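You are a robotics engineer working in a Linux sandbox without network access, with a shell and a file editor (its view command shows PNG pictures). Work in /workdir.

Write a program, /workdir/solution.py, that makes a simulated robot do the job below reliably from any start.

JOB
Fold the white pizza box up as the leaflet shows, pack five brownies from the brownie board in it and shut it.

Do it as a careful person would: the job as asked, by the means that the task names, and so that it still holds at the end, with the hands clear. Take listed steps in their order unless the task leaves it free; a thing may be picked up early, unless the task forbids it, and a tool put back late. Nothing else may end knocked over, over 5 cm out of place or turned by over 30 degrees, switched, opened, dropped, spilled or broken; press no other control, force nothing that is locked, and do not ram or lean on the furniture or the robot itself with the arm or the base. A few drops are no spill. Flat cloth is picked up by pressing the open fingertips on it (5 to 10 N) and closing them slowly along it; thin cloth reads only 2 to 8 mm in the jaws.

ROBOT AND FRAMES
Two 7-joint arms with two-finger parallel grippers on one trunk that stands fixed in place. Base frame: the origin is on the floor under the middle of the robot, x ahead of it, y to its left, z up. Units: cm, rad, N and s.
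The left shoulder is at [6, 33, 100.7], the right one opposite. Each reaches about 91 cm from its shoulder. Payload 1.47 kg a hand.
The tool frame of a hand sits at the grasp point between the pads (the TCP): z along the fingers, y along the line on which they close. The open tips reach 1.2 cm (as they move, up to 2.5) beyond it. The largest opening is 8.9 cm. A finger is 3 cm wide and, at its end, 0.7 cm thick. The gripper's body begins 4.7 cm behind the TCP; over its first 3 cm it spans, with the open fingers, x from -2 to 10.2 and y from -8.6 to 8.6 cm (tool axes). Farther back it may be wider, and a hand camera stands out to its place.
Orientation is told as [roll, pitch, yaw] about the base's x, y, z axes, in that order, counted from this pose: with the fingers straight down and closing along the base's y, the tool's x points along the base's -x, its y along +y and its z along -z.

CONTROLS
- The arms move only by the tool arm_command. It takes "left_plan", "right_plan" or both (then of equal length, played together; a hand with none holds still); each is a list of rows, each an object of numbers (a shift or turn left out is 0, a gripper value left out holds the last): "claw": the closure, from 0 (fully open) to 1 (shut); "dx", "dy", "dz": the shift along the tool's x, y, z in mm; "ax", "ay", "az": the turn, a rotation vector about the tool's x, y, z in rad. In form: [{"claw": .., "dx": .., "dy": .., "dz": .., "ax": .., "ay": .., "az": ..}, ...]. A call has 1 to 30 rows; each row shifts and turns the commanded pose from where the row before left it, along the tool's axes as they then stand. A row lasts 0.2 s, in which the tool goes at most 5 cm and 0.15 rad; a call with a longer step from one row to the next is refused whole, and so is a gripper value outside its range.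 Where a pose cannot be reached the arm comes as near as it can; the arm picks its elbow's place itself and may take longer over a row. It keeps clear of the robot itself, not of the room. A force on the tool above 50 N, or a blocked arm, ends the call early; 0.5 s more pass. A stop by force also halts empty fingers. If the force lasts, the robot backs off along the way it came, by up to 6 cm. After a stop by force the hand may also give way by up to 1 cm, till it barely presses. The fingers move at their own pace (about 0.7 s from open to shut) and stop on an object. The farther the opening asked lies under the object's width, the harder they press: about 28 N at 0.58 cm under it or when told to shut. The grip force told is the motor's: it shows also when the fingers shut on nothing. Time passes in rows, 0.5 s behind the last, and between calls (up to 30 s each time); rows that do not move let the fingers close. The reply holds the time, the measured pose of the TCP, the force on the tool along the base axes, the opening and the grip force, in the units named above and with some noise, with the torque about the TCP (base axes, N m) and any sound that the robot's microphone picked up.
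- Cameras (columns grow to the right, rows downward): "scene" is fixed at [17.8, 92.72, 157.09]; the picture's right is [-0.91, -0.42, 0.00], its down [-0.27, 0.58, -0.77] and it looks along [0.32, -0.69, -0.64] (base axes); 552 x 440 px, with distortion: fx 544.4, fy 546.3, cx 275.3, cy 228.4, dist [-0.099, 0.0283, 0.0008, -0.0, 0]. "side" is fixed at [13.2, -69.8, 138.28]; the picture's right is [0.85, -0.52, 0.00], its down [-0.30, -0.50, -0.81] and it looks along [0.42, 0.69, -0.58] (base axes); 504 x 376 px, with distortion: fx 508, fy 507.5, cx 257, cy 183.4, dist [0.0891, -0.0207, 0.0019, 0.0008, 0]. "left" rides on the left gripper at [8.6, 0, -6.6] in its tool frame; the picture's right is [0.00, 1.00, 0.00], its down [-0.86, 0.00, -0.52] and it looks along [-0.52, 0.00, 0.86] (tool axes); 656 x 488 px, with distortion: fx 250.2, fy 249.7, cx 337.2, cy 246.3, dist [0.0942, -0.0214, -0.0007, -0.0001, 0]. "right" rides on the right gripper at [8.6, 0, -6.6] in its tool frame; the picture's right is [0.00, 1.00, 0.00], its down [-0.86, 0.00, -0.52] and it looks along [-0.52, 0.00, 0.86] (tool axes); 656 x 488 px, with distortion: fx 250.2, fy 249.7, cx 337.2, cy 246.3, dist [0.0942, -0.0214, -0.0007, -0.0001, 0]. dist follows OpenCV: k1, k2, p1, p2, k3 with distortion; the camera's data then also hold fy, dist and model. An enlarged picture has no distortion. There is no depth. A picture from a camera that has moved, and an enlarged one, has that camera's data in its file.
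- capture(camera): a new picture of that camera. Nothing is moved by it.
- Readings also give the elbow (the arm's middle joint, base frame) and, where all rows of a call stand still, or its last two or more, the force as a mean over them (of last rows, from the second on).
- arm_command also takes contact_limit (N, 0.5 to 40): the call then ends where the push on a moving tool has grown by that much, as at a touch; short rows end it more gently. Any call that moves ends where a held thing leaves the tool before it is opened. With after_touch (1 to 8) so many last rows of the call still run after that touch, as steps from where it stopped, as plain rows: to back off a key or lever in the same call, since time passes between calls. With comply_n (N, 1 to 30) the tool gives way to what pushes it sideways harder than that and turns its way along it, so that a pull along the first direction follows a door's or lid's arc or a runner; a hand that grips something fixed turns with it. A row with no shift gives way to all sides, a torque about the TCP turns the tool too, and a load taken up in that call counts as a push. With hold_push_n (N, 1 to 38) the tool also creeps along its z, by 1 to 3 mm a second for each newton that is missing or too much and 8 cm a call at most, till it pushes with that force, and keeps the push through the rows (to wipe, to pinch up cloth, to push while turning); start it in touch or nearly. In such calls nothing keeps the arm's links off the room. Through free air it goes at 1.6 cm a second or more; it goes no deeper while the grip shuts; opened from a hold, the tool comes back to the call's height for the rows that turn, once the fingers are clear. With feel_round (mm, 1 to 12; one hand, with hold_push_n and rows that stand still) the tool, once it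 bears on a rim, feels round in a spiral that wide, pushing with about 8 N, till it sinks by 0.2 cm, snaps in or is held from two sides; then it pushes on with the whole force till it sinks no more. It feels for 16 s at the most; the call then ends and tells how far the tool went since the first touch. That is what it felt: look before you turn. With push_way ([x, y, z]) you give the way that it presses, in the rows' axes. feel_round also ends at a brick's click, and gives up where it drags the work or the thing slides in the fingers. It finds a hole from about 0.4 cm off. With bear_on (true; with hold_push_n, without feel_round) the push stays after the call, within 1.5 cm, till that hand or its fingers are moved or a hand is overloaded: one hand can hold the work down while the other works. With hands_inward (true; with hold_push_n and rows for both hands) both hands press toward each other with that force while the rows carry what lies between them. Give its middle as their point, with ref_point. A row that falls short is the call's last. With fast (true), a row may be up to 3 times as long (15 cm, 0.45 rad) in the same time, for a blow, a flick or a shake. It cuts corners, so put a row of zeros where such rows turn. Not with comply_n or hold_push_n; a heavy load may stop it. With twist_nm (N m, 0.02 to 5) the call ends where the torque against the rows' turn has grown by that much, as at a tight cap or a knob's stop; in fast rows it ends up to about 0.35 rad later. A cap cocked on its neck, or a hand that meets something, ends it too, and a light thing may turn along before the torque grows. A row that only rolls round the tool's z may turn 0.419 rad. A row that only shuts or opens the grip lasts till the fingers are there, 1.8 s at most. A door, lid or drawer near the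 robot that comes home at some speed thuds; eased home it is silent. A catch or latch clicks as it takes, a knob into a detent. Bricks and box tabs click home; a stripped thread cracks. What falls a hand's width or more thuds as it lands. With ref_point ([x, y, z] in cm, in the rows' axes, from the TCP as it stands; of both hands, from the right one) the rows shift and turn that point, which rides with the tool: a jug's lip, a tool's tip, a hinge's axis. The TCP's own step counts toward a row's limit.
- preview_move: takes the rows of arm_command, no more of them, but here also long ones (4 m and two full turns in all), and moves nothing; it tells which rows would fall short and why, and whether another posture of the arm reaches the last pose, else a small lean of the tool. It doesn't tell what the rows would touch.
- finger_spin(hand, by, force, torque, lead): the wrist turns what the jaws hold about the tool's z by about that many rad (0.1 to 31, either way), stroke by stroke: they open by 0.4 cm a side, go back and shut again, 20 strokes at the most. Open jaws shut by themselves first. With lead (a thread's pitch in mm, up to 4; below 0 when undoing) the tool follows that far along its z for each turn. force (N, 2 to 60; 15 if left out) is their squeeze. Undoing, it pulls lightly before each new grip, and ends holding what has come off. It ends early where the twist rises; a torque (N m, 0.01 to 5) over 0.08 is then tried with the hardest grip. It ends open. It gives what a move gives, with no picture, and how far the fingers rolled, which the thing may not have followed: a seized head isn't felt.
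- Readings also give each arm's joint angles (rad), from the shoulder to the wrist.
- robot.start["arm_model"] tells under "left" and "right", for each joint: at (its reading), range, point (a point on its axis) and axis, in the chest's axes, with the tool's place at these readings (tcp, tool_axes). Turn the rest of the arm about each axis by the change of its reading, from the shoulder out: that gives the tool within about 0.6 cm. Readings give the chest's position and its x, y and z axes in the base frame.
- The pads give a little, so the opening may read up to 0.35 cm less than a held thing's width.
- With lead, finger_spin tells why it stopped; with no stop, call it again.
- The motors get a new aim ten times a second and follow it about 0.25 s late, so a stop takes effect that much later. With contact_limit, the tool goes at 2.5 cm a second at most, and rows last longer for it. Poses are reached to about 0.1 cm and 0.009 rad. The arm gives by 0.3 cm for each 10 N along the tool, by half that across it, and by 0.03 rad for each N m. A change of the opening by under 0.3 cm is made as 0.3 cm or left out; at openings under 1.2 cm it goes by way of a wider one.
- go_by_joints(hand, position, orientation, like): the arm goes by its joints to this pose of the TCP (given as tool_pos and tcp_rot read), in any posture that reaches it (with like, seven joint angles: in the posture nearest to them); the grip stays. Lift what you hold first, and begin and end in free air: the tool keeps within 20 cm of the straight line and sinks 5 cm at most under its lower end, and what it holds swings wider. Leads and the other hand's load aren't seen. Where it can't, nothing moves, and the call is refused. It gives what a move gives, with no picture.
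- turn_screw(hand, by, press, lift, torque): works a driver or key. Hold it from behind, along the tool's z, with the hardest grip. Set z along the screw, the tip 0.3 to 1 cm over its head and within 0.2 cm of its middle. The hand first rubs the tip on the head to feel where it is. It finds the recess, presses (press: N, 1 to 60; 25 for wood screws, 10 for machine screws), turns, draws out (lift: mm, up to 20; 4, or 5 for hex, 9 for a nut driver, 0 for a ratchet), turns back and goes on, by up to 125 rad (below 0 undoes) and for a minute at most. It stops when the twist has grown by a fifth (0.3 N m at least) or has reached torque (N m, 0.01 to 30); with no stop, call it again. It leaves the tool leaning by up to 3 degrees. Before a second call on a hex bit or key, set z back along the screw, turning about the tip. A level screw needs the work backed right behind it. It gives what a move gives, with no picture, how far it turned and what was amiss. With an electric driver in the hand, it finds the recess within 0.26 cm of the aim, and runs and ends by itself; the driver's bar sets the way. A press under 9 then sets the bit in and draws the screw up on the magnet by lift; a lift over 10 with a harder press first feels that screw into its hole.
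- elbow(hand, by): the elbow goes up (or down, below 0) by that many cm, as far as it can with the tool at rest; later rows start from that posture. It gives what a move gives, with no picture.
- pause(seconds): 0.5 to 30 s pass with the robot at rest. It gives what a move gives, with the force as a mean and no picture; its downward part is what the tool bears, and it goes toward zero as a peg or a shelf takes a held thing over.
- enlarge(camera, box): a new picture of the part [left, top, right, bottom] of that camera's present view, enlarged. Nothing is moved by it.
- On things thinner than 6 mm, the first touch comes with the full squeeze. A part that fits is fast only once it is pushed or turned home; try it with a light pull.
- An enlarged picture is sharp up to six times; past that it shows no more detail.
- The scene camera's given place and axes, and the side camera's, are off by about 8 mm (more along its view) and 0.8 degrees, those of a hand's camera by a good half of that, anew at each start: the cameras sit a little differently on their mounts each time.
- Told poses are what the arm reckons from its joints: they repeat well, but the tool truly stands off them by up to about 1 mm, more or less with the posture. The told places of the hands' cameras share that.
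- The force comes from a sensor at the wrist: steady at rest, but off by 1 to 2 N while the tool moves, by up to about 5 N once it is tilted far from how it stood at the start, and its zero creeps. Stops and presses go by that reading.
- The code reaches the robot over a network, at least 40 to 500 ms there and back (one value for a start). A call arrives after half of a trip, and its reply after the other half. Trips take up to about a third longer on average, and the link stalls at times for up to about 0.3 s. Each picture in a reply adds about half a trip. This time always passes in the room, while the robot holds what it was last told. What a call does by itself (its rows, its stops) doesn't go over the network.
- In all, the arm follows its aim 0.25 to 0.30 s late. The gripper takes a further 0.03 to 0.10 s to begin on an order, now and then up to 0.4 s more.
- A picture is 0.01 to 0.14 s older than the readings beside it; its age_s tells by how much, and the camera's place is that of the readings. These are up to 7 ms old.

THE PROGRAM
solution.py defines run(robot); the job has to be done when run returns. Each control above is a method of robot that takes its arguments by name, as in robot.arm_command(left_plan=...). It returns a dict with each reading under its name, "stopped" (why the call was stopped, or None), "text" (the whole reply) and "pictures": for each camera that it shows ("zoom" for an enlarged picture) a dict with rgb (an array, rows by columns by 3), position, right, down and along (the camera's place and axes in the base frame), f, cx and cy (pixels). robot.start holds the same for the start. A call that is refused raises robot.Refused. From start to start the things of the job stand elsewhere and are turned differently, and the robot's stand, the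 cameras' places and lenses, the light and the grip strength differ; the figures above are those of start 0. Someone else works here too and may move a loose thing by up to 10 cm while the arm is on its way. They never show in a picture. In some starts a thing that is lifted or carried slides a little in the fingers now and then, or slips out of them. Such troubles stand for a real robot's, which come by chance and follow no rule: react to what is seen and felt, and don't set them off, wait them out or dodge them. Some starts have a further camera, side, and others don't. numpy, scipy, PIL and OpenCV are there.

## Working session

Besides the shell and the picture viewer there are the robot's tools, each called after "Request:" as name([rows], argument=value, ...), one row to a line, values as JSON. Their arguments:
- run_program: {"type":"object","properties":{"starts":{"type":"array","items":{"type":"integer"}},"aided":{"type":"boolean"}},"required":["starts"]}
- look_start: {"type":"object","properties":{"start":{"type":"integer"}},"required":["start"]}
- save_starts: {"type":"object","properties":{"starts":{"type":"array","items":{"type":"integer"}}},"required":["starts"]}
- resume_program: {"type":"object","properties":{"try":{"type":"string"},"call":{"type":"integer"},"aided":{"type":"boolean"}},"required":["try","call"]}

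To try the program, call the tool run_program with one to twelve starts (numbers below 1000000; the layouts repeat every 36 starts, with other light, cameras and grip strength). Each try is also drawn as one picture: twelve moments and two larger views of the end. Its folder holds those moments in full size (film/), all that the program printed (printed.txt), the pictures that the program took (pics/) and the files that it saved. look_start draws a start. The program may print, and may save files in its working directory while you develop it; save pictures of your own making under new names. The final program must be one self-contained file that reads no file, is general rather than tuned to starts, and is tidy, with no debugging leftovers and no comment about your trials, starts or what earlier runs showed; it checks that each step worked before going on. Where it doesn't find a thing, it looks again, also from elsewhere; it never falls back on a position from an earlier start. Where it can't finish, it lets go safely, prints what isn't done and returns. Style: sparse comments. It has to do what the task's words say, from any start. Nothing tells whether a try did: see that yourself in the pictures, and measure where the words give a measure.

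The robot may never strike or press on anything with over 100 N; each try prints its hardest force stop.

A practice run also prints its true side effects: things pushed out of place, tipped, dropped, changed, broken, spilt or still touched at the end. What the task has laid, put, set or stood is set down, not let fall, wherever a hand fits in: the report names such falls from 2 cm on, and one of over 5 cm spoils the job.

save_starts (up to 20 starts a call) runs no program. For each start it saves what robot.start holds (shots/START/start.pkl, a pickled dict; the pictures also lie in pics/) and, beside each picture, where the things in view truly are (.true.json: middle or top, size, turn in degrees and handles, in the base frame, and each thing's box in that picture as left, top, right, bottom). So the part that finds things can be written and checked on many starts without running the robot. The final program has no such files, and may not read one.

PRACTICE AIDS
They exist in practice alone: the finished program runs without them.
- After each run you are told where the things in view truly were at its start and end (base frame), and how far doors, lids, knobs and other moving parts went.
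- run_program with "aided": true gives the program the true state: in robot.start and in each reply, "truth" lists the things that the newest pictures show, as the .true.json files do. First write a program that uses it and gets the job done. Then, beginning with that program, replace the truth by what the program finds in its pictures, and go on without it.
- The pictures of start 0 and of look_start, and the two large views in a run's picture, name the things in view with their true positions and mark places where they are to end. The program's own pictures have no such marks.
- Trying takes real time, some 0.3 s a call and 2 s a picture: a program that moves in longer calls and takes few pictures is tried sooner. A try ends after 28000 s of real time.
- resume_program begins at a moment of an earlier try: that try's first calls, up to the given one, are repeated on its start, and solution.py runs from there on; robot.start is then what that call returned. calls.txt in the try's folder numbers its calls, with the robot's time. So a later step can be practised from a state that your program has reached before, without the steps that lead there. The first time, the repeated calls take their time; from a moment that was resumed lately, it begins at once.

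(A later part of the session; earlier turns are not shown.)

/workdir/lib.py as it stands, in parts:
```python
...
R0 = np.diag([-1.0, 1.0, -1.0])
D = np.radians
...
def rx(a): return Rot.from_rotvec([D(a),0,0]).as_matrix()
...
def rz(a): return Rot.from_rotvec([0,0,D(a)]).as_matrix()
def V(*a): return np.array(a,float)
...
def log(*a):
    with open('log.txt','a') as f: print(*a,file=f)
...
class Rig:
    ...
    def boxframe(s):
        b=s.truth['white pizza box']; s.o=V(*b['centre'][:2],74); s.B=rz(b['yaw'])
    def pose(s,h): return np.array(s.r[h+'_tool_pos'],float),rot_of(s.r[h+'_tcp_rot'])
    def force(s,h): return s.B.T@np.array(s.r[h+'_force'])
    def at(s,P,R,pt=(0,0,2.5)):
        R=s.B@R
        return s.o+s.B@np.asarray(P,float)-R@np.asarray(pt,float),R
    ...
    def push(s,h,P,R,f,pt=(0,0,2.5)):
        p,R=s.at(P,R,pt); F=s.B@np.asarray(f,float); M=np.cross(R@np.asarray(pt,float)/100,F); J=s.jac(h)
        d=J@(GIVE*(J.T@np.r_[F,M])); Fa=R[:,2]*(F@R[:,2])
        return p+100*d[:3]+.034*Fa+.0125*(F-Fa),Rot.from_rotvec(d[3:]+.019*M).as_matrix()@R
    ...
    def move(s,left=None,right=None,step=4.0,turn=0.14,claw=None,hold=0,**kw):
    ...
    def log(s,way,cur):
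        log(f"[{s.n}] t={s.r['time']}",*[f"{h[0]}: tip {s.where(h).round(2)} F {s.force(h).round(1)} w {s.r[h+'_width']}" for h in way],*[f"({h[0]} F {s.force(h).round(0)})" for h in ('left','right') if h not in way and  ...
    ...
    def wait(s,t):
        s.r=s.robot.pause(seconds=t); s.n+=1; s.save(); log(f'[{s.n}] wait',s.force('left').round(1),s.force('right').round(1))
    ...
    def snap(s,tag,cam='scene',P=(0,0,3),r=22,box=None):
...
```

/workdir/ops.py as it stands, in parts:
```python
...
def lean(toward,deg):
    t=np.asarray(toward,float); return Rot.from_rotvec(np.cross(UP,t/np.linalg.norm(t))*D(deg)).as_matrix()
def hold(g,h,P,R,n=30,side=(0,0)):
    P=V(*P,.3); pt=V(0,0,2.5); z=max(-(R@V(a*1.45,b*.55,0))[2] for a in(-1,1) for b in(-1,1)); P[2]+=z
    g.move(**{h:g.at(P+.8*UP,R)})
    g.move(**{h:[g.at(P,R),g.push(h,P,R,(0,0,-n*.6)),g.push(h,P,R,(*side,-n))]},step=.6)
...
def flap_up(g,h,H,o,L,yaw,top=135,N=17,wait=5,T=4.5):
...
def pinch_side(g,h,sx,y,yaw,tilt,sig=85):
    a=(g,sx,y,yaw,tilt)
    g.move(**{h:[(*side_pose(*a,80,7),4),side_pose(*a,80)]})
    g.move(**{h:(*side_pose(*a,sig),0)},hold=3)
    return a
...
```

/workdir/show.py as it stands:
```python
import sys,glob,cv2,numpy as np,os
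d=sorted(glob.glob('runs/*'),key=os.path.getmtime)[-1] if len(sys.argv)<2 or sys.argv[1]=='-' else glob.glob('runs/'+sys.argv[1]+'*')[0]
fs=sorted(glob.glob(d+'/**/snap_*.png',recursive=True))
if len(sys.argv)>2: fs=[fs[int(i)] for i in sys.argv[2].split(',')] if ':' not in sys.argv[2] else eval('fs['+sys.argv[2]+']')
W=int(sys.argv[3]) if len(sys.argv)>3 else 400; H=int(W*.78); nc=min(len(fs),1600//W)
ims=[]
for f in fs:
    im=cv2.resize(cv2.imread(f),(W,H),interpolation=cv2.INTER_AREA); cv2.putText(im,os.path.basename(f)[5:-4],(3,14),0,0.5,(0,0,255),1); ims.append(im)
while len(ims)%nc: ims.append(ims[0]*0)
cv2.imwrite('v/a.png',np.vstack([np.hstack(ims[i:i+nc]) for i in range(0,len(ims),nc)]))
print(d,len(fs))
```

View /workdir/runs/035_start24/film.png

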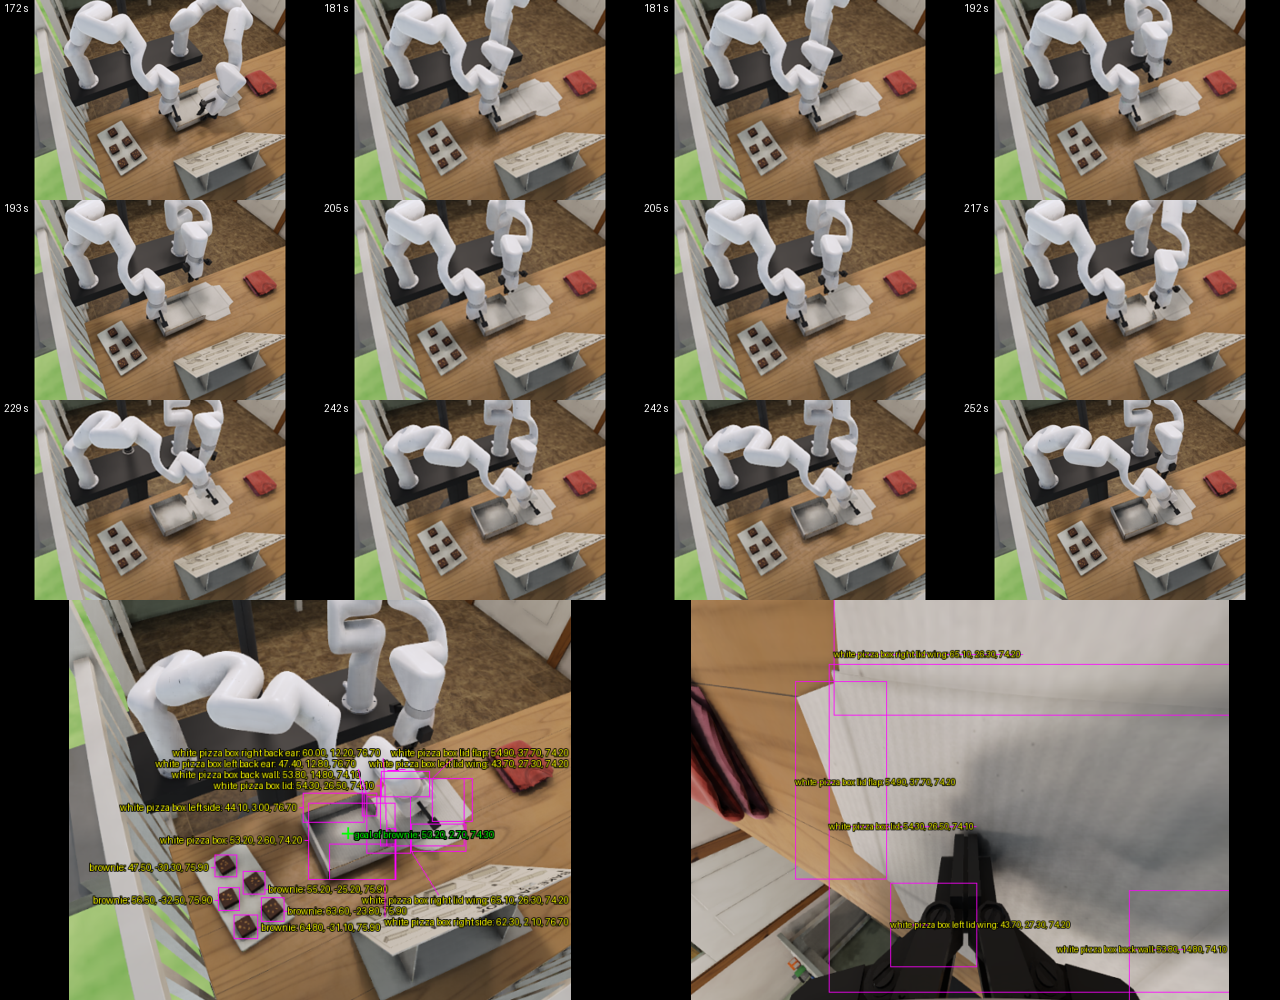

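```bash
cd /workdir && cat > e.py <<'EOF'
def run(robot):
    np.set_printoptions(suppress=True,linewidth=200)
    g=Rig(robot)
    RH=lean((0,-1,0),30)@rz(180)@R0
    P=V(3,24,.3+.28)
    for n in(0,14,22,25,28,31,34):
        c=g.push('right',P,RH,(-6*n/33,0,-n))
        s=g.move(right=c,step=.8); log('offset',(c[0]-g.pose('right')[0]).round(2))
        if s:
            g.move(right=g.push('right',P,RH,(-5,0,-n+4)),step=.8); break
    flap_up(g,'left',(-8.73,25.5),(-1,0),4.42,0,top=140)
    g.snap('w1',P=(0,24,3),r=18)
EOF
./B 035 136
```

```text
Tue Dec 29 02:52:23 2026
```

Request:
resume_program(try="035_start24", call=136, aided=true)

```text
start 24: the program ran to its end; ended at 258 s after 18 calls; force stops 0; side effects: sale box lid is still touched; picture: runs/036_start24/film.png
truly, at the start (base frame, cm): white pizza box middle [52.1, 10.0, 74.1], turned 0.0 degrees; brownie middle [64.8, -31.1, 75.9], turned 97.0 degrees; white pizza box inside top [52.1, 10.1, 74.3], turned 0.0 degrees; brownie middle [63.6, -23.8, 75.9], turned 105.0 degrees; brownie middle [56.5, -32.5, 75.9], turned 96.0 degrees; brownie middle [47.5, -30.3, 75.9], turned 100.0 degrees; brownie middle [55.2, -25.2, 75.9], turned 102.0 degrees; white pizza box left side middle [40.4, 9.9, 74.1], turned to 0.0 degrees (shut 90.0, open 0.0); white pizza box left back ear middle [40.4, 22.1, 74.1], turned to 0.0 degrees (shut 90.0, open 0.0); white pizza box left front ear middle [40.5, -2.3, 74.1], turned to -0.0 degrees (shut 90.0, open 0.0); white pizza box back wall middle [52.1, 22.2, 74.1], turned to -0.0 degrees (shut 90.0, open 0.0); white pizza box front wall middle [52.2, -2.3, 74.1], turned to -0.0 degrees (shut 90.0, open 0.0); white pizza box wall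 top middle [52.2, -5.1, 74.1], turned to -0.0 degrees (shut 90.0, open 0.0); white pizza box right side middle [63.8, 10.0, 74.1], turned to 0.0 degrees (shut 90.0, open 0.0); white pizza box inner wall middle [52.2, -8.0, 74.1], turned to 0.0 degrees (shut 90.0, open 0.0); white pizza box right back ear middle [63.8, 22.2, 74.1], turned to 0.0 degrees (shut 90.0, open 0.0)
truly, at the end (base frame, cm): white pizza box middle [51.5, 2.9, 74.2], turned 0.0 degrees; brownie middle [64.8, -31.1, 75.9], turned 97.0 degrees; white pizza box inside top [51.5, 3.1, 74.3], turned 0.0 degrees; brownie middle [63.6, -23.8, 75.9], turned 105.0 degrees; brownie middle [56.5, -32.5, 75.9], turned 96.0 degrees; brownie middle [47.5, -30.3, 75.9], turned 100.0 degrees; brownie middle [55.2, -25.2, 75.9], turned 102.0 degrees; white pizza box lid middle [51.4, 26.8, 74.1], turned to 0.0 degrees (shut 90.0, open 0.0); white pizza box right lid wing middle [62.1, 27.2, 74.2], turned to 0.1 degrees (shut 90.0, open 0.0); white pizza box left lid wing middle [42.4, 27.2, 76.1], turned to 82.1 degrees (shut 90.0, open 0.0); white pizza box back wall middle [51.4, 15.1, 74.1], turned to -0.0 degrees (shut 90.0, open 0.0); white pizza box lid flap middle [51.4, 38.1, 74.2], turned to 0.1 degrees (shut 90.0, open 0.0); white pizza box right back ear middle [57.8, 12.9, 76.7], turned to 77.0 degrees (shut 90.0, open 0.0); white pizza box left back ear middle [45.1, 12.8, 76.7], turned to 78.3 degrees (shut 90.0, open 0.0); white pizza box right side middle [60.6, 2.9, 76.7], turned to 90.6 degrees (shut 90.0, open 0.0); white pizza box left side middle [42.4, 2.9, 76.7], turned to 90.5 degrees (shut 90.0, open 0.0)
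truly, parts that move: white pizza box left side turns from 90 (shut) to 0 (open) degrees: 0 at the start, 0 to 90.6 on the way, 90.5 at the end; white pizza box left back ear turns from 90 (shut) to 0 (open) degrees: 0 at the start, 0 to 136.6 on the way, 78.3 at the end; white pizza box left front ear turns from 90 (shut) to 0 (open) degrees: -0 at the start, -0 to 89.6 on the way, 89.6 at the end; white pizza box back wall turns from 90 (shut) to 0 (open) degrees: -0 at the start, -0.2 to 0.2 on the way, -0 at the end; white pizza box front wall turns from 90 (shut) to 0 (open) degrees: -0 at the start, -0 to 89.8 on the way, 89.5 at the end; white pizza box wall top turns from 90 (shut) to 0 (open) degrees: -0 at the start, -0 to 81.9 on the way, 80.2 at the end; white pizza box right side turns from 90 (shut) to 0 (open) degrees: 0 at the start, 0 to 90.7 on the way, 90.6 at the end; white pizza box inner wall turns from 90 (shut) to 0 (open) degrees: 0 at the start, 0 to 98.9 on the way, 98.9 at the end
```

```bash
cd /workdir && ./L | cut -c1-250
```

```text
[137] t=232.9 r: tip [ 3.01 24.04  0.5 ] F [ 0.1 -0.4  0.3] w 0.0  lbe=78 ls=91 rbe=77 rs=91
offset [-0.02 -0.04  0.09]
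[138] t=233.9 r: tip [ 3.05 24.02  0.32] F [ 2.1 -1.9 11.8] w 0.0  lbe=78 ls=91 rbe=77 rs=91
offset [-0.61 -0.22 -1.19]
[139] t=235.0 r: tip [ 3.04 24.03  0.28] F [ 4.6 -0.9 17.9] w 0.0  lbe=78 ls=91 rbe=77 rs=91
offset [-0.92 -0.34 -1.98]
[140] t=235.8 r: tip [ 3.04 24.02  0.27] F [ 5.3 -0.7 20.6] w 0.0  lbe=78 ls=91 rbe=77 rs=91
offset [-1.05 -0.39 -2.28]
[141] t=236.7 r: tip [ 3.04 24.03  0.27] F [ 5.5 -1.8 23.6] w 0.0  lbe=78 ls=91 rbe=77 rs=91
offset [-1.16 -0.43 -2.59]
[142] t=237.6 r: tip [ 3.04 24.03  0.26] F [ 4.8 -3.1 28. ] w 0.0  lbe=78 ls=91 rbe=77 rs=91
offset [-1.29 -0.48 -2.9 ]
[143] t=238.9 r: tip [ 3.02 24.05  0.44] F [-0.9 -2.3  2.5] w 0.0 stopped in row 1 (right hand): the arm was blocked (hand on something outside); the commanded pose is now the measured one lbe=78 ls=91 rbe=77 rs=91 stops so far: 1
offset [-1.38 -0.53 -3.38]
[144] t=240.6 r: tip [ 3.04 24.04  0.27] F [ 3.8 -2.1 27.1] w 0.0  lbe=78 ls=91 rbe=77 rs=91 stops so far: 1
[145] t=242.3 l: tip [-15.7   25.75   0.5 ] F [ 0.  -0.1  0.3] w 0.0 (r F [ 4. -2. 27.])  lbe=78 ls=91 rbe=77 rs=91 stops so far: 1
[146] t=244.3 l: tip [-14.57  25.69  -0.04] F [-13.8  -1.1   4.6] w 0.0 (r F [ 4. -2. 27.])  lbe=78 ls=91 rbe=77 rs=91 stops so far: 1
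  edge [-13.13  25.7   -0.03] [-13.8  -1.    4.3]
[147] t=245.2 l: tip [-14.58  25.69  -0.04] F [-14.3  -0.3   2.6] w 0.0 (r F [ 4. -2. 27.])  lbe=78 ls=91 rbe=77 rs=91 stops so far: 1
  edge [-13.13  25.7   -0.03] [-14.3  -0.2   2.3]
[148] t=246.1 l: tip [-14.58  25.69  -0.04] F [-14.3  -0.4   2.5] w 0.0 (r F [ 4. -2. 27.])  lbe=78 ls=91 rbe=77 rs=91 stops so far: 1
  edge [-13.13  25.7   -0.03] [-14.3  -0.3   2.2]
[149] t=246.9 l: tip [-14.58  25.69  -0.04] F [-14.5  -0.5   2.6] w 0.0 (r F [ 5. -2. 27.])  lbe=78 ls=91 rbe=77 rs=91 stops so far: 1
[150] t=249.8 l: tip [-6.98 25.75  2.9 ] F [5.1 0.4 9.5] w 0.0 (r F [ 4. -2. 27.])  lbe=78 llw=140 ls=90 rbe=77 rs=91 stops so far: 1
[151] wait [-1.3  0.1  3.8] [ 4.2 -1.9 26.8]
[152] t=257.3 l: tip [-13.29  25.79   8.73] F [0.1 0.  0. ] w 0.0 (r F [ 4. -2. 27.])  lbe=78 llw=82 ls=90 rbe=77 rs=91 stops so far: 1
[154] SNAP w1 lbe=78 llw=82 ls=90 rbe=77 rs=91 [([51.5, 2.9, 74.2], 0.0, 0)]
```

```bash
cd /workdir && sed -n '/^def run/,$p' runs/021_start24/solution.py; cut -c1-170 runs/021_start24/log.txt | head -26;  sed -n '/^def run/,$p' runs/022_start24/solution.py | head -14
```

```text
def run(robot):
    np.set_printoptions(suppress=True,linewidth=200)
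    g=Rig(robot); g.boxframe()
    RH=lean((0,-1,0),30)@rz(180)@R0
    g.move(right=g.at((3,-2,10),RH),left=g.at((-16,3,14),R0),claw={'left':1,'right':1})
    hold(g,'right',(3,-2),RH,33,(-6,0))
    flap_up(g,'left',(-9.15,2),(-1,0),5.1,0)
    g.snap('near',cam='left'); g.boxframe()
    g.move(left=[g.at((-12,12,14),R0),g.at((12,12,14),R0),g.at((16,3,12),R0)],right=[g.at((3,-2,3),RH),g.at((-3,-2,3),RH)])
    hold(g,'right',(-3,-2),RH,33,(6,0))
    flap_up(g,'left',(9.15,2),(1,0),5.1,0)
    g.snap('far',cam='left'); g.boxframe()
    LH=lean((0,1,0),30)@rz(0)@R0
    g.move(left=[g.at((10,12,12),R0),g.at((0,7,10),LH)],right=[g.at((-3,-2,10),RH),g.at((-11,-13,12),rz(90)@R0)])
    hold(g,'left',(0,7),LH,20)
    ear_in(g,'right',-1,-1,90)
    g.snap('ear1',cam='right')
    ear_in(g,'right',1,-1,90)
    g.snap('ear2',cam='right'); g.snap('ears')
[1] t=5.6 l: tip [-16.08   3.14  13.94] err [-0.08  0.14 -0.06] 0.0 F [0.  0.2 0.1] w 0.0 r: tip [ 3.03 -2.01  9.92] err [ 0.04 -0.01 -0.09] 0.2 F [-0.1 -1.   0.2] w 0.0 
[2] t=6.8 r: tip [ 2.95 -1.95  1.33] err [-0.04  0.05 -0.05] 0.2 F [-0.4 -1.  -0.1] w 0.0 
[3] t=9.2 r: tip [ 2.97 -2.05  0.28] err [1.09 0.54 2.51] 2.6 F [ 3.9 -1.5 32.3] w 0.0 
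[4] t=10.9 l: tip [-16.65   2.08   0.66] err [-0.15  0.08 -0.04] 0.1 F [-0.2  0.   0. ] w 0.0 
[5] t=12.9 l: tip [-15.69   2.08  -0.03] err [-0.99  0.25 -0.37] 1.2 F [-14.5  -0.7   1.2] w 0.0 
  edge [-14.24   2.09  -0.03] [-14.3  -0.7   1.2]
[6] t=13.8 l: tip [-15.68   2.1   -0.03] err [-1.02  0.25 -0.35] 1.3 F [-15.7  -1.8   1.4] w 0.0 
  edge [-14.23   2.11  -0.03] [-15.5  -1.8   1.4]
[7] t=16.7 l: tip [-7.05  2.1   3.79] err [0.48 0.1  0.66] 1.6 F [3.8 0.9 9.4] w 0.0 
[8] SNAP held {'left side': 134.1} [([52.2, 10.0, 74.1], 0.0, 0)]
[9] wait [4.  0.4 9.3] [ 5.7  0.8 31.2]
[10] t=25.1 l: tip [-13.92   2.14   9.44] err [-0.1   0.13 -0.13] 0.3 F [ 0.   0.  -0.1] w 0.0 
[11] SNAP near {'left side': 77.9} [([52.1, 10.0, 74.1], 0.0, 0)]
[12] t=29.2 l: tip [15.92  3.15 12.04] err [-0.09  0.15  0.04] 0.2 F [0. 0. 0.] w 0.0 r: tip [-3.04 -2.01  2.92] err [-0.04 -0.01 -0.08] 0.1 F [ 0.1 -0.9  0. ] w 0.0 
[13] t=30.0 r: tip [-3.03 -2.04  1.29] err [-0.04 -0.04 -0.08] 0.2 F [ 0.  -1.   0.1] w 0.0 
[14] t=32.1 r: tip [-3.07 -2.01  0.28] err [0.02 0.87 2.01] 1.7 F [-6.5 -1.5 32.2] w 0.0 
[15] t=34.5 l: tip [16.36  2.15  0.71] err [-0.15  0.15  0.01] 0.2 F [0.1 0.1 0. ] w 0.0 
[16] t=36.6 l: tip [15.39  2.06 -0.03] err [0.69 0.34 0.74] 1.6 F [10.5  1.3  5.5] w 0.0 
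  edge [13.94  2.06 -0.03] [10.4  1.2  5.5]
[17] t=37.5 l: tip [15.34  2.14 -0.03] err [0.97 0.4  0.64] 2.0 F [17.8 -0.4  0.9] w 0.0 
  edge [13.89  2.13 -0.04] [17.7 -0.5  0.9]
[18] t=40.4 l: tip [7.16 2.05 3.22] err [0.07 0.08 0.36] 0.5 F [ 2.2 -0.5  3.9] w 0.0 
[19] SNAP held {'right side': 135.0, 'left side': 77.8, 'right back ear': -1.8, 'right front ear': -1.8} [([51.5, 9.7, 74.1], 0.0, 0)]
[20] wait [ 1.6 -0.2  4.9] [-6.9 -1.3 32.3]
[21] t=48.0 l: tip [13.33  2.26  9.54] err [-0.16  0.26 -0.03] 0.2 F [ 0.4  0.  -0.4] w 0.0 
[22] SNAP far {'left side': 77.8, 'right side': 78.2, 'right back ear': -1.3, 'right front ear': -1.3} [([51.5, 9.7, 74.1], 0.0, 0)]
def run(robot):
    np.set_printoptions(suppress=True,linewidth=200)
    g=Rig(robot)
    RH=lean((0,-1,0),30)@rz(180)@R0
    g.move(left=[g.at((10,12,12),R0),g.at((-9,7,12),lean(EY,35)@rz(90)@R0)],right=[g.at((-3,-2,10),RH),g.at((-11,-13,12),rz(90)@R0)])
    for sx in (-1,1):
        P,R=pinch_side(g,'left',sx,6,90,35)
        ear_in(g,'right',sx,-1,90)
        unpinch(g,'left',P,R)
        g.snap('ear',cam='right'); g.boxframe()
    LH=lean((0,1,0),30)@rz(0)@R0
    g.move(left=(*g.at((0,7,10),LH),0),right=g.at((0,-20,10),rz(90)@R0))
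    hold(g,'left',(0,7),LH,25)
    roll_front(g,'right')
```

```bash
cd /workdir && cat > e.py <<'EOF'
def run(robot):
    np.set_printoptions(suppress=True,linewidth=200)
    g=Rig(robot)
    RH=lean((0,-1,0),30)@rz(180)@R0
    g.move(left=[g.at((-13,35,14),R0),g.at((12,35,14),R0),g.at((16,27,12),R0)],right=[g.at((3,24,3),RH),g.at((-3,23,3),RH)])
    hold(g,'right',(-3,23),RH,29,(6,0))
    flap_up(g,'left',(8.73,26),(1,0),4.42,0,top=137,wait=30)
    g.snap('w2',P=(0,24,3),r=18); g.boxframe()
    g.move(left=[g.at((12,36,13),R0),g.at((0,38,13),rz(270)@R0)],right=[g.at((-3,23,3),RH),g.at((0,23,3),RH)])
    hold(g,'right',(0,23),RH,29,(0,5))
    flap_up(g,'left',(0,33.1),(0,1),4.3,270,top=137,wait=10)
    g.move(right=g.at((0,20,12),RH),left=g.at((0,40,14),rz(270)@R0))
    g.snap('flap',P=(0,20,3),r=22)
EOF
./B 036 154
```

```text
Tue Dec 29 02:55:16 2026
```

Request:
resume_program(try="036_start24", call=154, aided=true)

```text
start 24: the program ran to its end; ended at 341 s after 25 calls; force stops 0; side effects: none; picture: runs/037_start24/film.png
truly, at the start (base frame, cm): white pizza box middle [52.1, 10.0, 74.1], turned 0.0 degrees; brownie middle [64.8, -31.1, 75.9], turned 97.0 degrees; white pizza box inside top [52.1, 10.1, 74.3], turned 0.0 degrees; brownie middle [63.6, -23.8, 75.9], turned 105.0 degrees; brownie middle [56.5, -32.5, 75.9], turned 96.0 degrees; brownie middle [47.5, -30.3, 75.9], turned 100.0 degrees; brownie middle [55.2, -25.2, 75.9], turned 102.0 degrees; white pizza box left side middle [40.4, 9.9, 74.1], turned to 0.0 degrees (shut 90.0, open 0.0); white pizza box left back ear middle [40.4, 22.1, 74.1], turned to 0.0 degrees (shut 90.0, open 0.0); white pizza box left front ear middle [40.5, -2.3, 74.1], turned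 to -0.0 degrees (shut 90.0, open 0.0); white pizza box back wall middle [52.1, 22.2, 74.1], turned to -0.0 degrees (shut 90.0, open 0.0); white pizza box front wall middle [52.2, -2.3, 74.1], turned to -0.0 degrees (shut 90.0, open 0.0); white pizza box wall top middle [52.2, -5.1, 74.1], turned to -0.0 degrees (shut 90.0, open 0.0); white pizza box right side middle [63.8, 10.0, 74.1], turned to 0.0 degrees (shut 90.0, open 0.0); white pizza box inner wall middle [52.2, -8.0, 74.1], turned to 0.0 degrees (shut 90.0, open 0.0); white pizza box right back ear middle [63.8, 22.2, 74.1], turned to 0.0 degrees (shut 90.0, open 0.0)
truly, at the end (base frame, cm): white pizza box middle [50.9, 2.1, 74.2], turned 2.0 degrees; brownie middle [64.8, -31.1, 75.9], turned 97.0 degrees; white pizza box inside top [50.9, 2.2, 74.3], turned 2.0 degrees; brownie middle [63.6, -23.8, 75.9], turned 105.0 degrees; brownie middle [56.5, -32.5, 75.9], turned 96.0 degrees; brownie middle [47.5, -30.3, 75.9], turned 100.0 degrees; brownie middle [55.2, -25.2, 75.9], turned 102.0 degrees; white pizza box lid middle [50.3, 26.0, 74.1], turned to 0.0 degrees (shut 90.0, open 0.0); white pizza box right lid wing middle [59.1, 26.6, 76.2], turned to 85.6 degrees (shut 90.0, open 0.0); white pizza box back wall middle [50.6, 14.3, 74.2], turned to -0.0 degrees (shut 90.0, open 0.0); white pizza box right back ear middle [57.0, 12.2, 76.7], turned to 76.9 degrees (shut 90.0, open 0.0); white pizza box left lid wing middle [41.3, 26.1, 76.1], turned to 82.0 degrees (shut 90.0, open 0.0); white pizza box lid flap middle [50.0, 35.4, 76.2], turned to 81.5 degrees (shut 90.0, open 0.0); white pizza box left back ear middle [44.3, 11.8, 76.7], turned to 78.3 degrees (shut 90.0, open 0.0); white pizza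 box right side middle [60.0, 2.3, 76.7], turned to 90.6 degrees (shut 90.0, open 0.0); white pizza box left side middle [41.8, 1.8, 76.7], turned to 90.5 degrees (shut 90.0, open 0.0)
truly, parts that move: white pizza box left side turns from 90 (shut) to 0 (open) degrees: 0 at the start, 0 to 90.6 on the way, 90.5 at the end; white pizza box left back ear turns from 90 (shut) to 0 (open) degrees: 0 at the start, 0 to 78.3 on the way, 78.3 at the end; white pizza box left front ear turns from 90 (shut) to 0 (open) degrees: -0 at the start, -0 to -0 on the way, -0 at the end; white pizza box back wall turns from 90 (shut) to 0 (open) degrees: -0 at the start, -0 to 0.1 on the way, -0 at the end; white pizza box front wall turns from 90 (shut) to 0 (open) degrees: -0 at the start, -0 to -0 on the way, -0 at the end; white pizza box wall top turns from 90 (shut) to 0 (open) degrees: -0 at the start, -0 to -0 on the way, -0 at the end; white pizza box right side turns from 90 (shut) to 0 (open) degrees: 0 at the start, 0 to 90.7 on the way, 90.6 at the end; white pizza box inner wall turns from 90 (shut) to 0 (open) degrees: 0 at the start, 0 to 0 on the way, 0 at the end
```

```bash
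cd /workdir && ./L | cut -c1-200; python3 show.py - -1 700
```

```text
[155] t=261.7 l: tip [15.68 27.47 11.81] F [-0.2 -0.3  0.3] w 0.0 r: tip [-2.96 23.06  2.85] F [-0.1 -1.1 -0.1] w 0.0  lbe=78 llw=82 ls=90 rbe=77 rs=91 stops so far: 1
[156] t=262.6 r: tip [-2.94 23.11  1.24] F [-0.1 -1.   0. ] w 0.0  lbe=78 llw=82 ls=90 rbe=77 rs=91 stops so far: 1
[157] t=264.6 r: tip [-2.95 23.05  0.29] F [-5.7 -0.7 24.5] w 0.0  lbe=78 llw=82 ls=90 rbe=77 rs=91 stops so far: 1
[158] t=267.1 l: tip [15.17 26.34  0.53] F [-0.2 -0.1  0.1] w 0.0 (r F [-6. -1. 24.])  lbe=78 llw=82 ls=90 rbe=77 rs=91 stops so far: 1
[159] t=269.2 l: tip [14.01 26.26 -0.1 ] F [5.2 0.5 9.2] w 0.0 (r F [-5. -1. 24.])  lbe=78 llw=82 ls=90 rbe=77 rs=91 stops so far: 1
  edge [12.56 26.26 -0.1 ] [5.4 0.6 9.1]
[160] t=270.2 l: tip [13.8  26.38 -0.06] F [17.8  0.1  1.3] w 0.0 (r F [-8. -2. 26.])  lbe=78 llw=82 ls=90 rbe=77 rs=91 stops so far: 1
  edge [12.35 26.37 -0.07] [18.   0.2  1.2]
[161] t=273.1 l: tip [ 6.64 26.23  2.32] F [ 4.2 -0.9  2.1] w 0.0 (r F [-9. -4. 26.])  lbe=78 llw=82 ls=90 rbe=77 rlw=142 rs=91 stops so far: 1
[162] wait [ 3.5 -0.7  1.8] [-9.2 -2.9 26.2]
[163] t=305.6 l: tip [12.06 26.38  8.73] F [-0.2  0.  -0.1] w 0.0 (r F [-9. -2. 26.])  lbe=78 llw=82 ls=90 rbe=77 rlw=86 rs=91 stops so far: 1
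[165] SNAP w2 lbe=78 llw=82 ls=90 rbe=77 rlw=86 rs=91 [([51.2, 2.8, 74.2], 1.0, 0)]
[167] t=314.8 l: tip [-0.26 38.41 12.72] F [ 0.2 -0.2 -0.1] w 0.0 r: tip [ 0.18 23.06  2.81] F [-0.3 -1.1 -0.4] w 0.0  lbe=78 llw=82 ls=90 rbe=77 rlw=86 rs=91 stops so far: 1
[168] t=315.7 r: tip [ 0.28 23.1   1.23] F [-0.3 -1.1 -0.5] w 0.0  lbe=78 llw=82 ls=90 rbe=77 rlw=86 rs=91 stops so far: 1
[169] t=317.7 r: tip [ 0.16 23.08  0.28] F [-1.2 -7.2 27.1] w 0.0  lbe=78 llw=82 ls=90 rbe=77 rlw=86 rs=91 stops so far: 1
[170] t=319.4 l: tip [-0.31 39.97  0.42] F [ 0.3 -0.2  0.3] w 0.0 (r F [-1. -7. 27.])  lbe=78 llw=82 rbe=77 rlw=86 stops so far: 1
[171] t=321.5 l: tip [-0.23 38.46 -0.06] F [-1.8  7.5  7.2] w 0.0 (r F [-1. -6. 26.])  lbe=78 llw=82 rbe=77 rlw=86 stops so far: 1
  edge [-0.24 37.01 -0.05] [-2.1  7.7  6.9]
[172] t=322.3 l: tip [-0.23 38.45 -0.06] F [-0.1 12.3  4. ] w 0.0 (r F [-1. -7. 27.])  lbe=78 llw=82 rbe=77 rlw=86 stops so far: 1
  edge [-0.24 37.   -0.05] [-0.4 12.5  3.7]
[173] t=323.2 l: tip [-0.24 38.45 -0.06] F [ 1.1 13.   1.5] w 0.0 (r F [-1. -7. 27.])  lbe=78 llw=82 rbe=77 rlw=86 stops so far: 1
  edge [-0.25 37.   -0.06] [ 0.8 13.2  1.2]
[174] t=324.0 l: tip [-0.24 38.45 -0.06] F [ 1.5 12.8  1.1] w 0.0 (r F [-1. -7. 27.])  lbe=78 llw=82 rbe=77 rlw=86 stops so far: 1
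[175] t=326.9 l: tip [-0.35 32.07  2.25] F [0.1 2.9 1.7] w 0.0 (r F [-1. -6. 27.])  lbe=78 lf=137 llw=82 ls=90 rbe=77 rlw=86 rs=91 stops so far: 1
[176] wait [0.3 2.6 1.5] [-0.7 -6.6 26.8]
[177] t=339.4 l: tip [-0.27 37.34  8.71] F [-0.1  0.   0.1] w 0.0 (r F [-0. -6. 26.])  lbe=78 lf=82 llw=82 ls=90 rbe=77 rlw=86 rs=91 stops so far: 1
[178] t=341.0 l: tip [-0.25 40.39 13.8 ] F [-0.1  0.   0.3] w 0.0 r: tip [ 0.22 20.1  11.91] F [ 0.2 -0.7  0. ] w 0.0  lbe=78 lf=82 llw=82 ls=90 rbe=77 rlw=86 rs=91 stops so far: 1
[179] SNAP flap lbe=78 lf=82 llw=82 ls=90 rbe=77 rlw=86 rs=91 [([50.9, 2.1, 74.2], 2.0, 0)]
runs/037_start24 1
```

View /workdir/v/a.png

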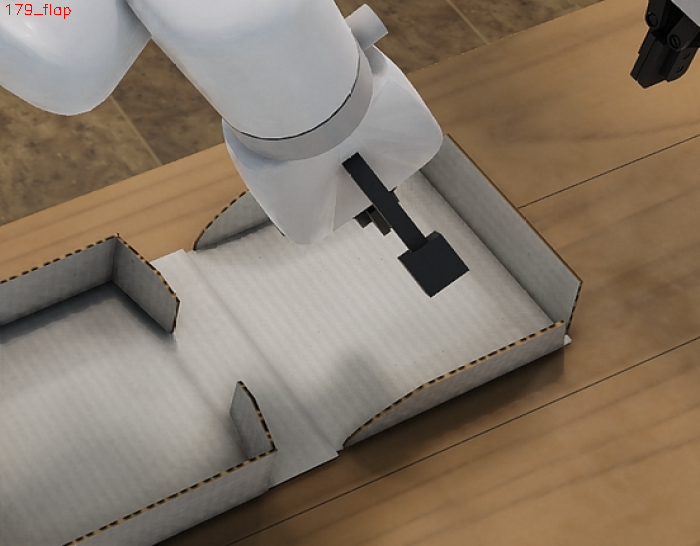

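```bash
cd /workdir && cat >> ops.py <<'EOF'
def lid_pt(bw,lid,t,s=0):
    a=D(bw); b=D(bw+lid)
    return V(0,9.66+5.11*np.cos(a)+t*np.cos(b)-s*np.sin(b),.15+5.11*np.sin(a)+t*np.sin(b)+s*np.cos(b))
def lift_lid(g,h='left'):
    def C(a,lf,up=0):
        d=a+lf; R=rx(d-90)@rz(0)@R0
        return g.at(lid_pt(a,0,18.33)+V(0,np.cos(D(d)),np.sin(D(d)))*(2.2+up),R)
    g.move(**{h:[(*C(0,82,7),3.5),C(0,82)]})
    g.move(**{h:(*C(0,82),0)},hold=3)
    g.move(**{h:[C(a,82-a/5) for a in(5,12,20,30,40,50,60)]},step=3); g.wait(2)
    g.move(**{h:[C(a,82-a/10) for a in(50,40,30)]},step=3)
    g.move(**{h:(*C(30,79),3.5)},hold=3); g.move(**{h:C(28,82,6)})
EOF
cat > e.py <<'EOF'
def run(robot):
    np.set_printoptions(suppress=True,linewidth=200)
    g=Rig(robot); g.snap('a'); g.boxframe()
    g.move(right=[g.at((-3,5,14),rz(150)@R0),g.at((-9,-5,13),rz(90)@R0)],left=g.at((0,34,14),rz(0)@R0))
    a=pinch_side(g,'right',-1,-4,90,-28,90)
    lift_lid(g); g.snap('lift',P=(0,18,6),r=24)
    R=lean(EY,20)@rz(270)@R0; pt=V(1.45*np.sign(-R[1,0]),0,2.5)
    g.move(left=[g.at((0,36,18),rz(130)@R0),g.at((0,37,15),R,pt),g.at((0,33,6),R,pt)])
    def C(b,l,t): return g.at(lid_pt(b,l,t,-.15),R,pt)
    g.move(left=[g.at(lid_pt(b,0,18.33,-.15)-R@V(0,0,-2.5),R,pt) for b in(25,35,45,55,65)],step=3)
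    g.move(left=[C(75,0,15.8),C(89,0,15.8)],step=3); g.snap('up',P=(0,10,10),r=24)
    for l in(15,30,36,40,44,48,52,56,60):
        if g.move(left=C(90,l,15.8),step=3,hold=2) or np.linalg.norm(g.force('left'))>12: break
    g.snap('in',P=(0,6,6),r=16); g.snap('in',cam='side',P=(0,6,6),r=16)
EOF
./B 037 178
```

```text
Tue Dec 29 02:59:22 2026
```

Request:
resume_program(try="037_start24", call=178, aided=true)

```text
start 24: the program crashed; ended at 350 s after 4 calls; force stops 0; side effects: none; picture: runs/038_start24/film.png
truly, at the start (base frame, cm): white pizza box middle [52.1, 10.0, 74.1], turned 0.0 degrees; brownie middle [64.8, -31.1, 75.9], turned 97.0 degrees; white pizza box inside top [52.1, 10.1, 74.3], turned 0.0 degrees; brownie middle [63.6, -23.8, 75.9], turned 105.0 degrees; brownie middle [56.5, -32.5, 75.9], turned 96.0 degrees; brownie middle [47.5, -30.3, 75.9], turned 100.0 degrees; brownie middle [55.2, -25.2, 75.9], turned 102.0 degrees; white pizza box left side middle [40.4, 9.9, 74.1], turned to 0.0 degrees (shut 90.0, open 0.0); white pizza box left back ear middle [40.4, 22.1, 74.1], turned to 0.0 degrees (shut 90.0, open 0.0); white pizza box left front ear middle [40.5, -2.3, 74.1], turned to -0.0 degrees (shut 90.0, open 0.0); white pizza box back wall middle [52.1, 22.2, 74.1], turned to -0.0 degrees (shut 90.0, open 0.0); white pizza box front wall middle [52.2, -2.3, 74.1], turned to -0.0 degrees (shut 90.0, open 0.0); white pizza box wall top middle [52.2, -5.1, 74.1], turned to -0.0 degrees (shut 90.0, open 0.0); white pizza box right side middle [63.8, 10.0, 74.1], turned to 0.0 degrees (shut 90.0, open 0.0); white pizza box inner wall middle [52.2, -8.0, 74.1], turned to 0.0 degrees (shut 90.0, open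 0.0); white pizza box right back ear middle [63.8, 22.2, 74.1], turned to 0.0 degrees (shut 90.0, open 0.0)
truly, at the end (base frame, cm): white pizza box middle [50.9, 2.1, 74.2], turned 2.0 degrees; brownie middle [64.8, -31.1, 75.9], turned 97.0 degrees; white pizza box inside top [50.9, 2.2, 74.3], turned 2.0 degrees; brownie middle [63.6, -23.8, 75.9], turned 105.0 degrees; brownie middle [56.5, -32.5, 75.9], turned 96.0 degrees; brownie middle [47.5, -30.3, 75.9], turned 100.0 degrees; brownie middle [55.2, -25.2, 75.9], turned 102.0 degrees; white pizza box lid flap middle [50.0, 35.4, 76.2], turned to 81.5 degrees (shut 90.0, open 0.0); white pizza box left back ear middle [44.3, 11.8, 76.7], turned to 78.3 degrees (shut 90.0, open 0.0); white pizza box left side middle [41.8, 1.8, 76.7], turned to 90.5 degrees (shut 90.0, open 0.0); white pizza box right back ear middle [57.0, 12.2, 76.7], turned to 76.9 degrees (shut 90.0, open 0.0); white pizza box back wall middle [50.6, 14.3, 74.2], turned to -0.0 degrees (shut 90.0, open 0.0); white pizza box wall top middle [51.1, -7.3, 79.3], turned to 80.1 degrees (shut 90.0, open 0.0); white pizza box right side middle [60.0, 2.3, 76.7], turned to 90.6 degrees (shut 90.0, open 0.0); white pizza box lid middle [50.3, 26.0, 74.1], turned to 0.0 degrees (shut 90.0, open 0.0); white pizza box left lid wing middle [41.3, 26.1, 76.1], turned to 82.0 degrees (shut 90.0, open 0.0)
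truly, parts that move: white pizza box left side turns from 90 (shut) to 0 (open) degrees: 0 at the start, 0 to 90.5 on the way, 90.5 at the end; white pizza box left back ear turns from 90 (shut) to 0 (open) degrees: 0 at the start, 0 to 78.3 on the way, 78.3 at the end; white pizza box left front ear turns from 90 (shut) to 0 (open) degrees: -0 at the start, -0 to -0 on the way, -0 at the end; white pizza box back wall turns from 90 (shut) to 0 (open) degrees: -0 at the start, -0 to -0 on the way, -0 at the end; white pizza box front wall turns from 90 (shut) to 0 (open) degrees: -0 at the start, -0 to -0 on the way, -0 at the end; white pizza box wall top turns from 90 (shut) to 0 (open) degrees: -0 at the start, -0 to 80.1 on the way, 80.1 at the end; white pizza box right side turns from 90 (shut) to 0 (open) degrees: 0 at the start, 0 to 90.6 on the way, 90.6 at the end; white pizza box inner wall turns from 90 (shut) to 0 (open) degrees: 0 at the start, 0 to 0 on the way, 0 at the end
Traceback (most recent call last):
  File "solution.py", line 240, in run
    g.move(right=[g.at((-3,5,14),rz(150)@R0),g.at((-9,-5,13),rz(90)@R0)],left=g.at((0,34,14),rz(0)@R0))
    ~~~~~~^^^^^^^^^^^^^^^^^^^^^^^^^^^^^^^^^^^^^^^^^^^^^^^^^^^^^^^^^^^^^^^^^^^^^^^^^^^^^^^^^^^^^^^^^^^^^
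  File "solution.py", line 92, in move
    if 'out of reach' in s.r['text']: raise RuntimeError('reach')
                                      ^^^^^^^^^^^^^^^^^^^^^^^^^^^
RuntimeError: reach
```

```bash
cd /workdir && ./L | sed 's/stops so far: 1//' | cut -c1-200; cat runs/038*/printed.txt | tail -5; python3 show.py - 1: 400
```

```text
[180] SNAP a lbe=78 lf=82 llw=82 ls=90 rbe=77 rlw=86 rs=91 [([50.9, 2.1, 74.2], 2.0, 0)]
[182] t=349.7 l: tip [-0.16 34.63 13.68] F [0.  0.2 0. ] w 0.0 r: tip [-2.83  5.12 13.87] F [-0.2  0.  -0.4] w 0.0  lbe=78 lf=82 llw=82 ls=90 rbe=77 rs=91 wt=80 left hand out of reach, approached as f
    ~~~~~~^^^^^^^^^^^^^^^^^^^^^^^^^^^^^^^^^^^^^^^^^^^^^^^^^^^^^^^^^^^^^^^^^^^^^^^^^^^^^^^^^^^^^^^^^^^^^
  File "solution.py", line 92, in move
    if 'out of reach' in s.r['text']: raise RuntimeError('reach')
                                      ^^^^^^^^^^^^^^^^^^^^^^^^^^^
RuntimeError: reachTraceback (most recent call last):
  File "/workdir/show.py", line 9, in <module>
    while len(ims)%nc: ims.append(ims[0]*0)
          ~~~~~~~~^~~
ZeroDivisionError: integer modulo by zero
```

View /workdir/v/a.png

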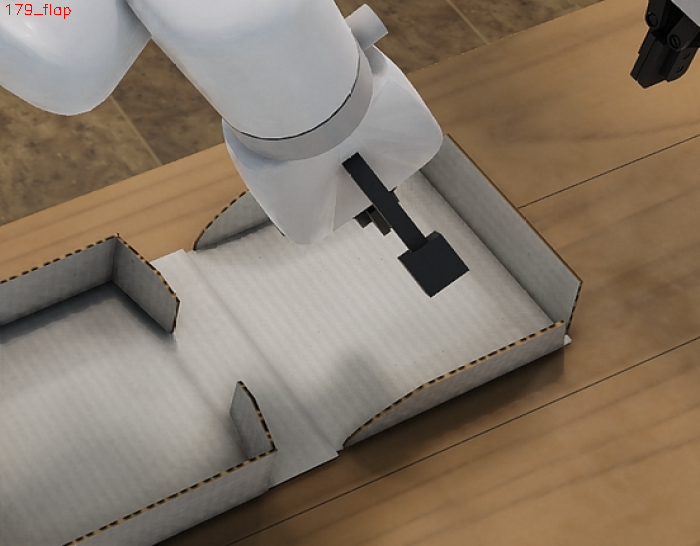

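```bash
cd /workdir && sed -i 's/R=rx(d-90)@rz(0)@R0/R=rx(d-90)@rz(180)@R0/' ops.py && sed -i 's/left=g.at((0,34,14),rz(0)@R0))/left=g.at((0,34,14),rz(180)@R0))/; s/g.at((0,36,18),rz(130)@R0)/g.at((0,36,20),rz(200)@R0)/' e.py && ./B 037 178
```

```text
Tue Dec 29 03:02:11 2026
```

Request:
resume_program(try="037_start24", call=178, aided=true)

```text
start 24: the program ran to its end; ended at 386 s after 29 calls; force stops 0; side effects: sale box left side is still touched; picture: runs/039_start24/film.png
truly, at the start (base frame, cm): white pizza box middle [52.1, 10.0, 74.1], turned 0.0 degrees; brownie middle [64.8, -31.1, 75.9], turned 97.0 degrees; white pizza box inside top [52.1, 10.1, 74.3], turned 0.0 degrees; brownie middle [63.6, -23.8, 75.9], turned 105.0 degrees; brownie middle [56.5, -32.5, 75.9], turned 96.0 degrees; brownie middle [47.5, -30.3, 75.9], turned 100.0 degrees; brownie middle [55.2, -25.2, 75.9], turned 102.0 degrees; white pizza box left side middle [40.4, 9.9, 74.1], turned to 0.0 degrees (shut 90.0, open 0.0); white pizza box left back ear middle [40.4, 22.1, 74.1], turned to 0.0 degrees (shut 90.0, open 0.0); white pizza box left front ear middle [40.5, -2.3, 74.1], turned to -0.0 degrees (shut 90.0, open 0.0); white pizza box back wall middle [52.1, 22.2, 74.1], turned to -0.0 degrees (shut 90.0, open 0.0); white pizza box front wall middle [52.2, -2.3, 74.1], turned to -0.0 degrees (shut 90.0, open 0.0); white pizza box wall top middle [52.2, -5.1, 74.1], turned to -0.0 degrees (shut 90.0, open 0.0); white pizza box right side middle [63.8, 10.0, 74.1], turned to 0.0 degrees (shut 90.0, open 0.0); white pizza box inner wall middle [52.2, -8.0, 74.1], turned to 0.0 degrees (shut 90.0, open 0.0); white pizza box right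 back ear middle [63.8, 22.2, 74.1], turned to 0.0 degrees (shut 90.0, open 0.0)
truly, at the end (base frame, cm): white pizza box middle [51.1, 2.0, 74.3], turned 2.0 degrees; brownie middle [64.8, -31.1, 75.9], turned 97.0 degrees; white pizza box inside top [51.1, 2.2, 74.4], turned 2.0 degrees; brownie middle [63.6, -23.8, 75.9], turned 105.0 degrees; brownie middle [56.5, -32.5, 75.9], turned 96.0 degrees; brownie middle [47.5, -30.3, 75.9], turned 100.0 degrees; brownie middle [55.2, -25.2, 75.9], turned 102.0 degrees; white pizza box left side middle [41.9, 1.7, 76.8], turned to 89.6 degrees (shut 90.0, open 0.0); white pizza box left front ear middle [45.1, -7.5, 76.7], turned to 89.6 degrees (shut 90.0, open 0.0); white pizza box wall top middle [51.4, -7.4, 79.3], turned to 80.1 degrees (shut 90.0, open 0.0); white pizza box inner wall middle [51.4, -7.0, 76.9], turned to 99.0 degrees (shut 90.0, open 0.0); white pizza box front wall middle [51.4, -7.7, 76.7], turned to 89.5 degrees (shut 90.0, open 0.0); white pizza box left back ear middle [44.4, 11.7, 76.9], turned to 78.3 degrees (shut 90.0, open 0.0); white pizza box right side middle [60.3, 2.3, 76.8], turned to 88.6 degrees (shut 90.0, open 0.0); white pizza box right front ear middle [57.7, -7.1, 76.8], turned to 89.9 degrees (shut 90.0, open 0.0); white pizza box right back ear middle [57.2, 12.1, 77.0], turned to 77.0 degrees (shut 90.0, open 0.0)
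truly, parts that move: white pizza box left side turns from 90 (shut) to 0 (open) degrees: 0 at the start, 0 to 90.5 on the way, 89.6 at the end; white pizza box left back ear turns from 90 (shut) to 0 (open) degrees: 0 at the start, 0 to 79.3 on the way, 78.3 at the end; white pizza box left front ear turns from 90 (shut) to 0 (open) degrees: -0 at the start, -0 to 89.6 on the way, 89.6 at the end; white pizza box back wall turns from 90 (shut) to 0 (open) degrees: -0 at the start, -0 to 1.4 on the way, 1.4 at the end; white pizza box front wall turns from 90 (shut) to 0 (open) degrees: -0 at the start, -0 to 89.5 on the way, 89.5 at the end; white pizza box wall top turns from 90 (shut) to 0 (open) degrees: -0 at the start, -0 to 80.1 on the way, 80.1 at the end; white pizza box right side turns from 90 (shut) to 0 (open) degrees: 0 at the start, 0 to 90.6 on the way, 88.6 at the end; white pizza box inner wall turns from 90 (shut) to 0 (open) degrees: 0 at the start, 0 to 99 on the way, 99 at the end
```

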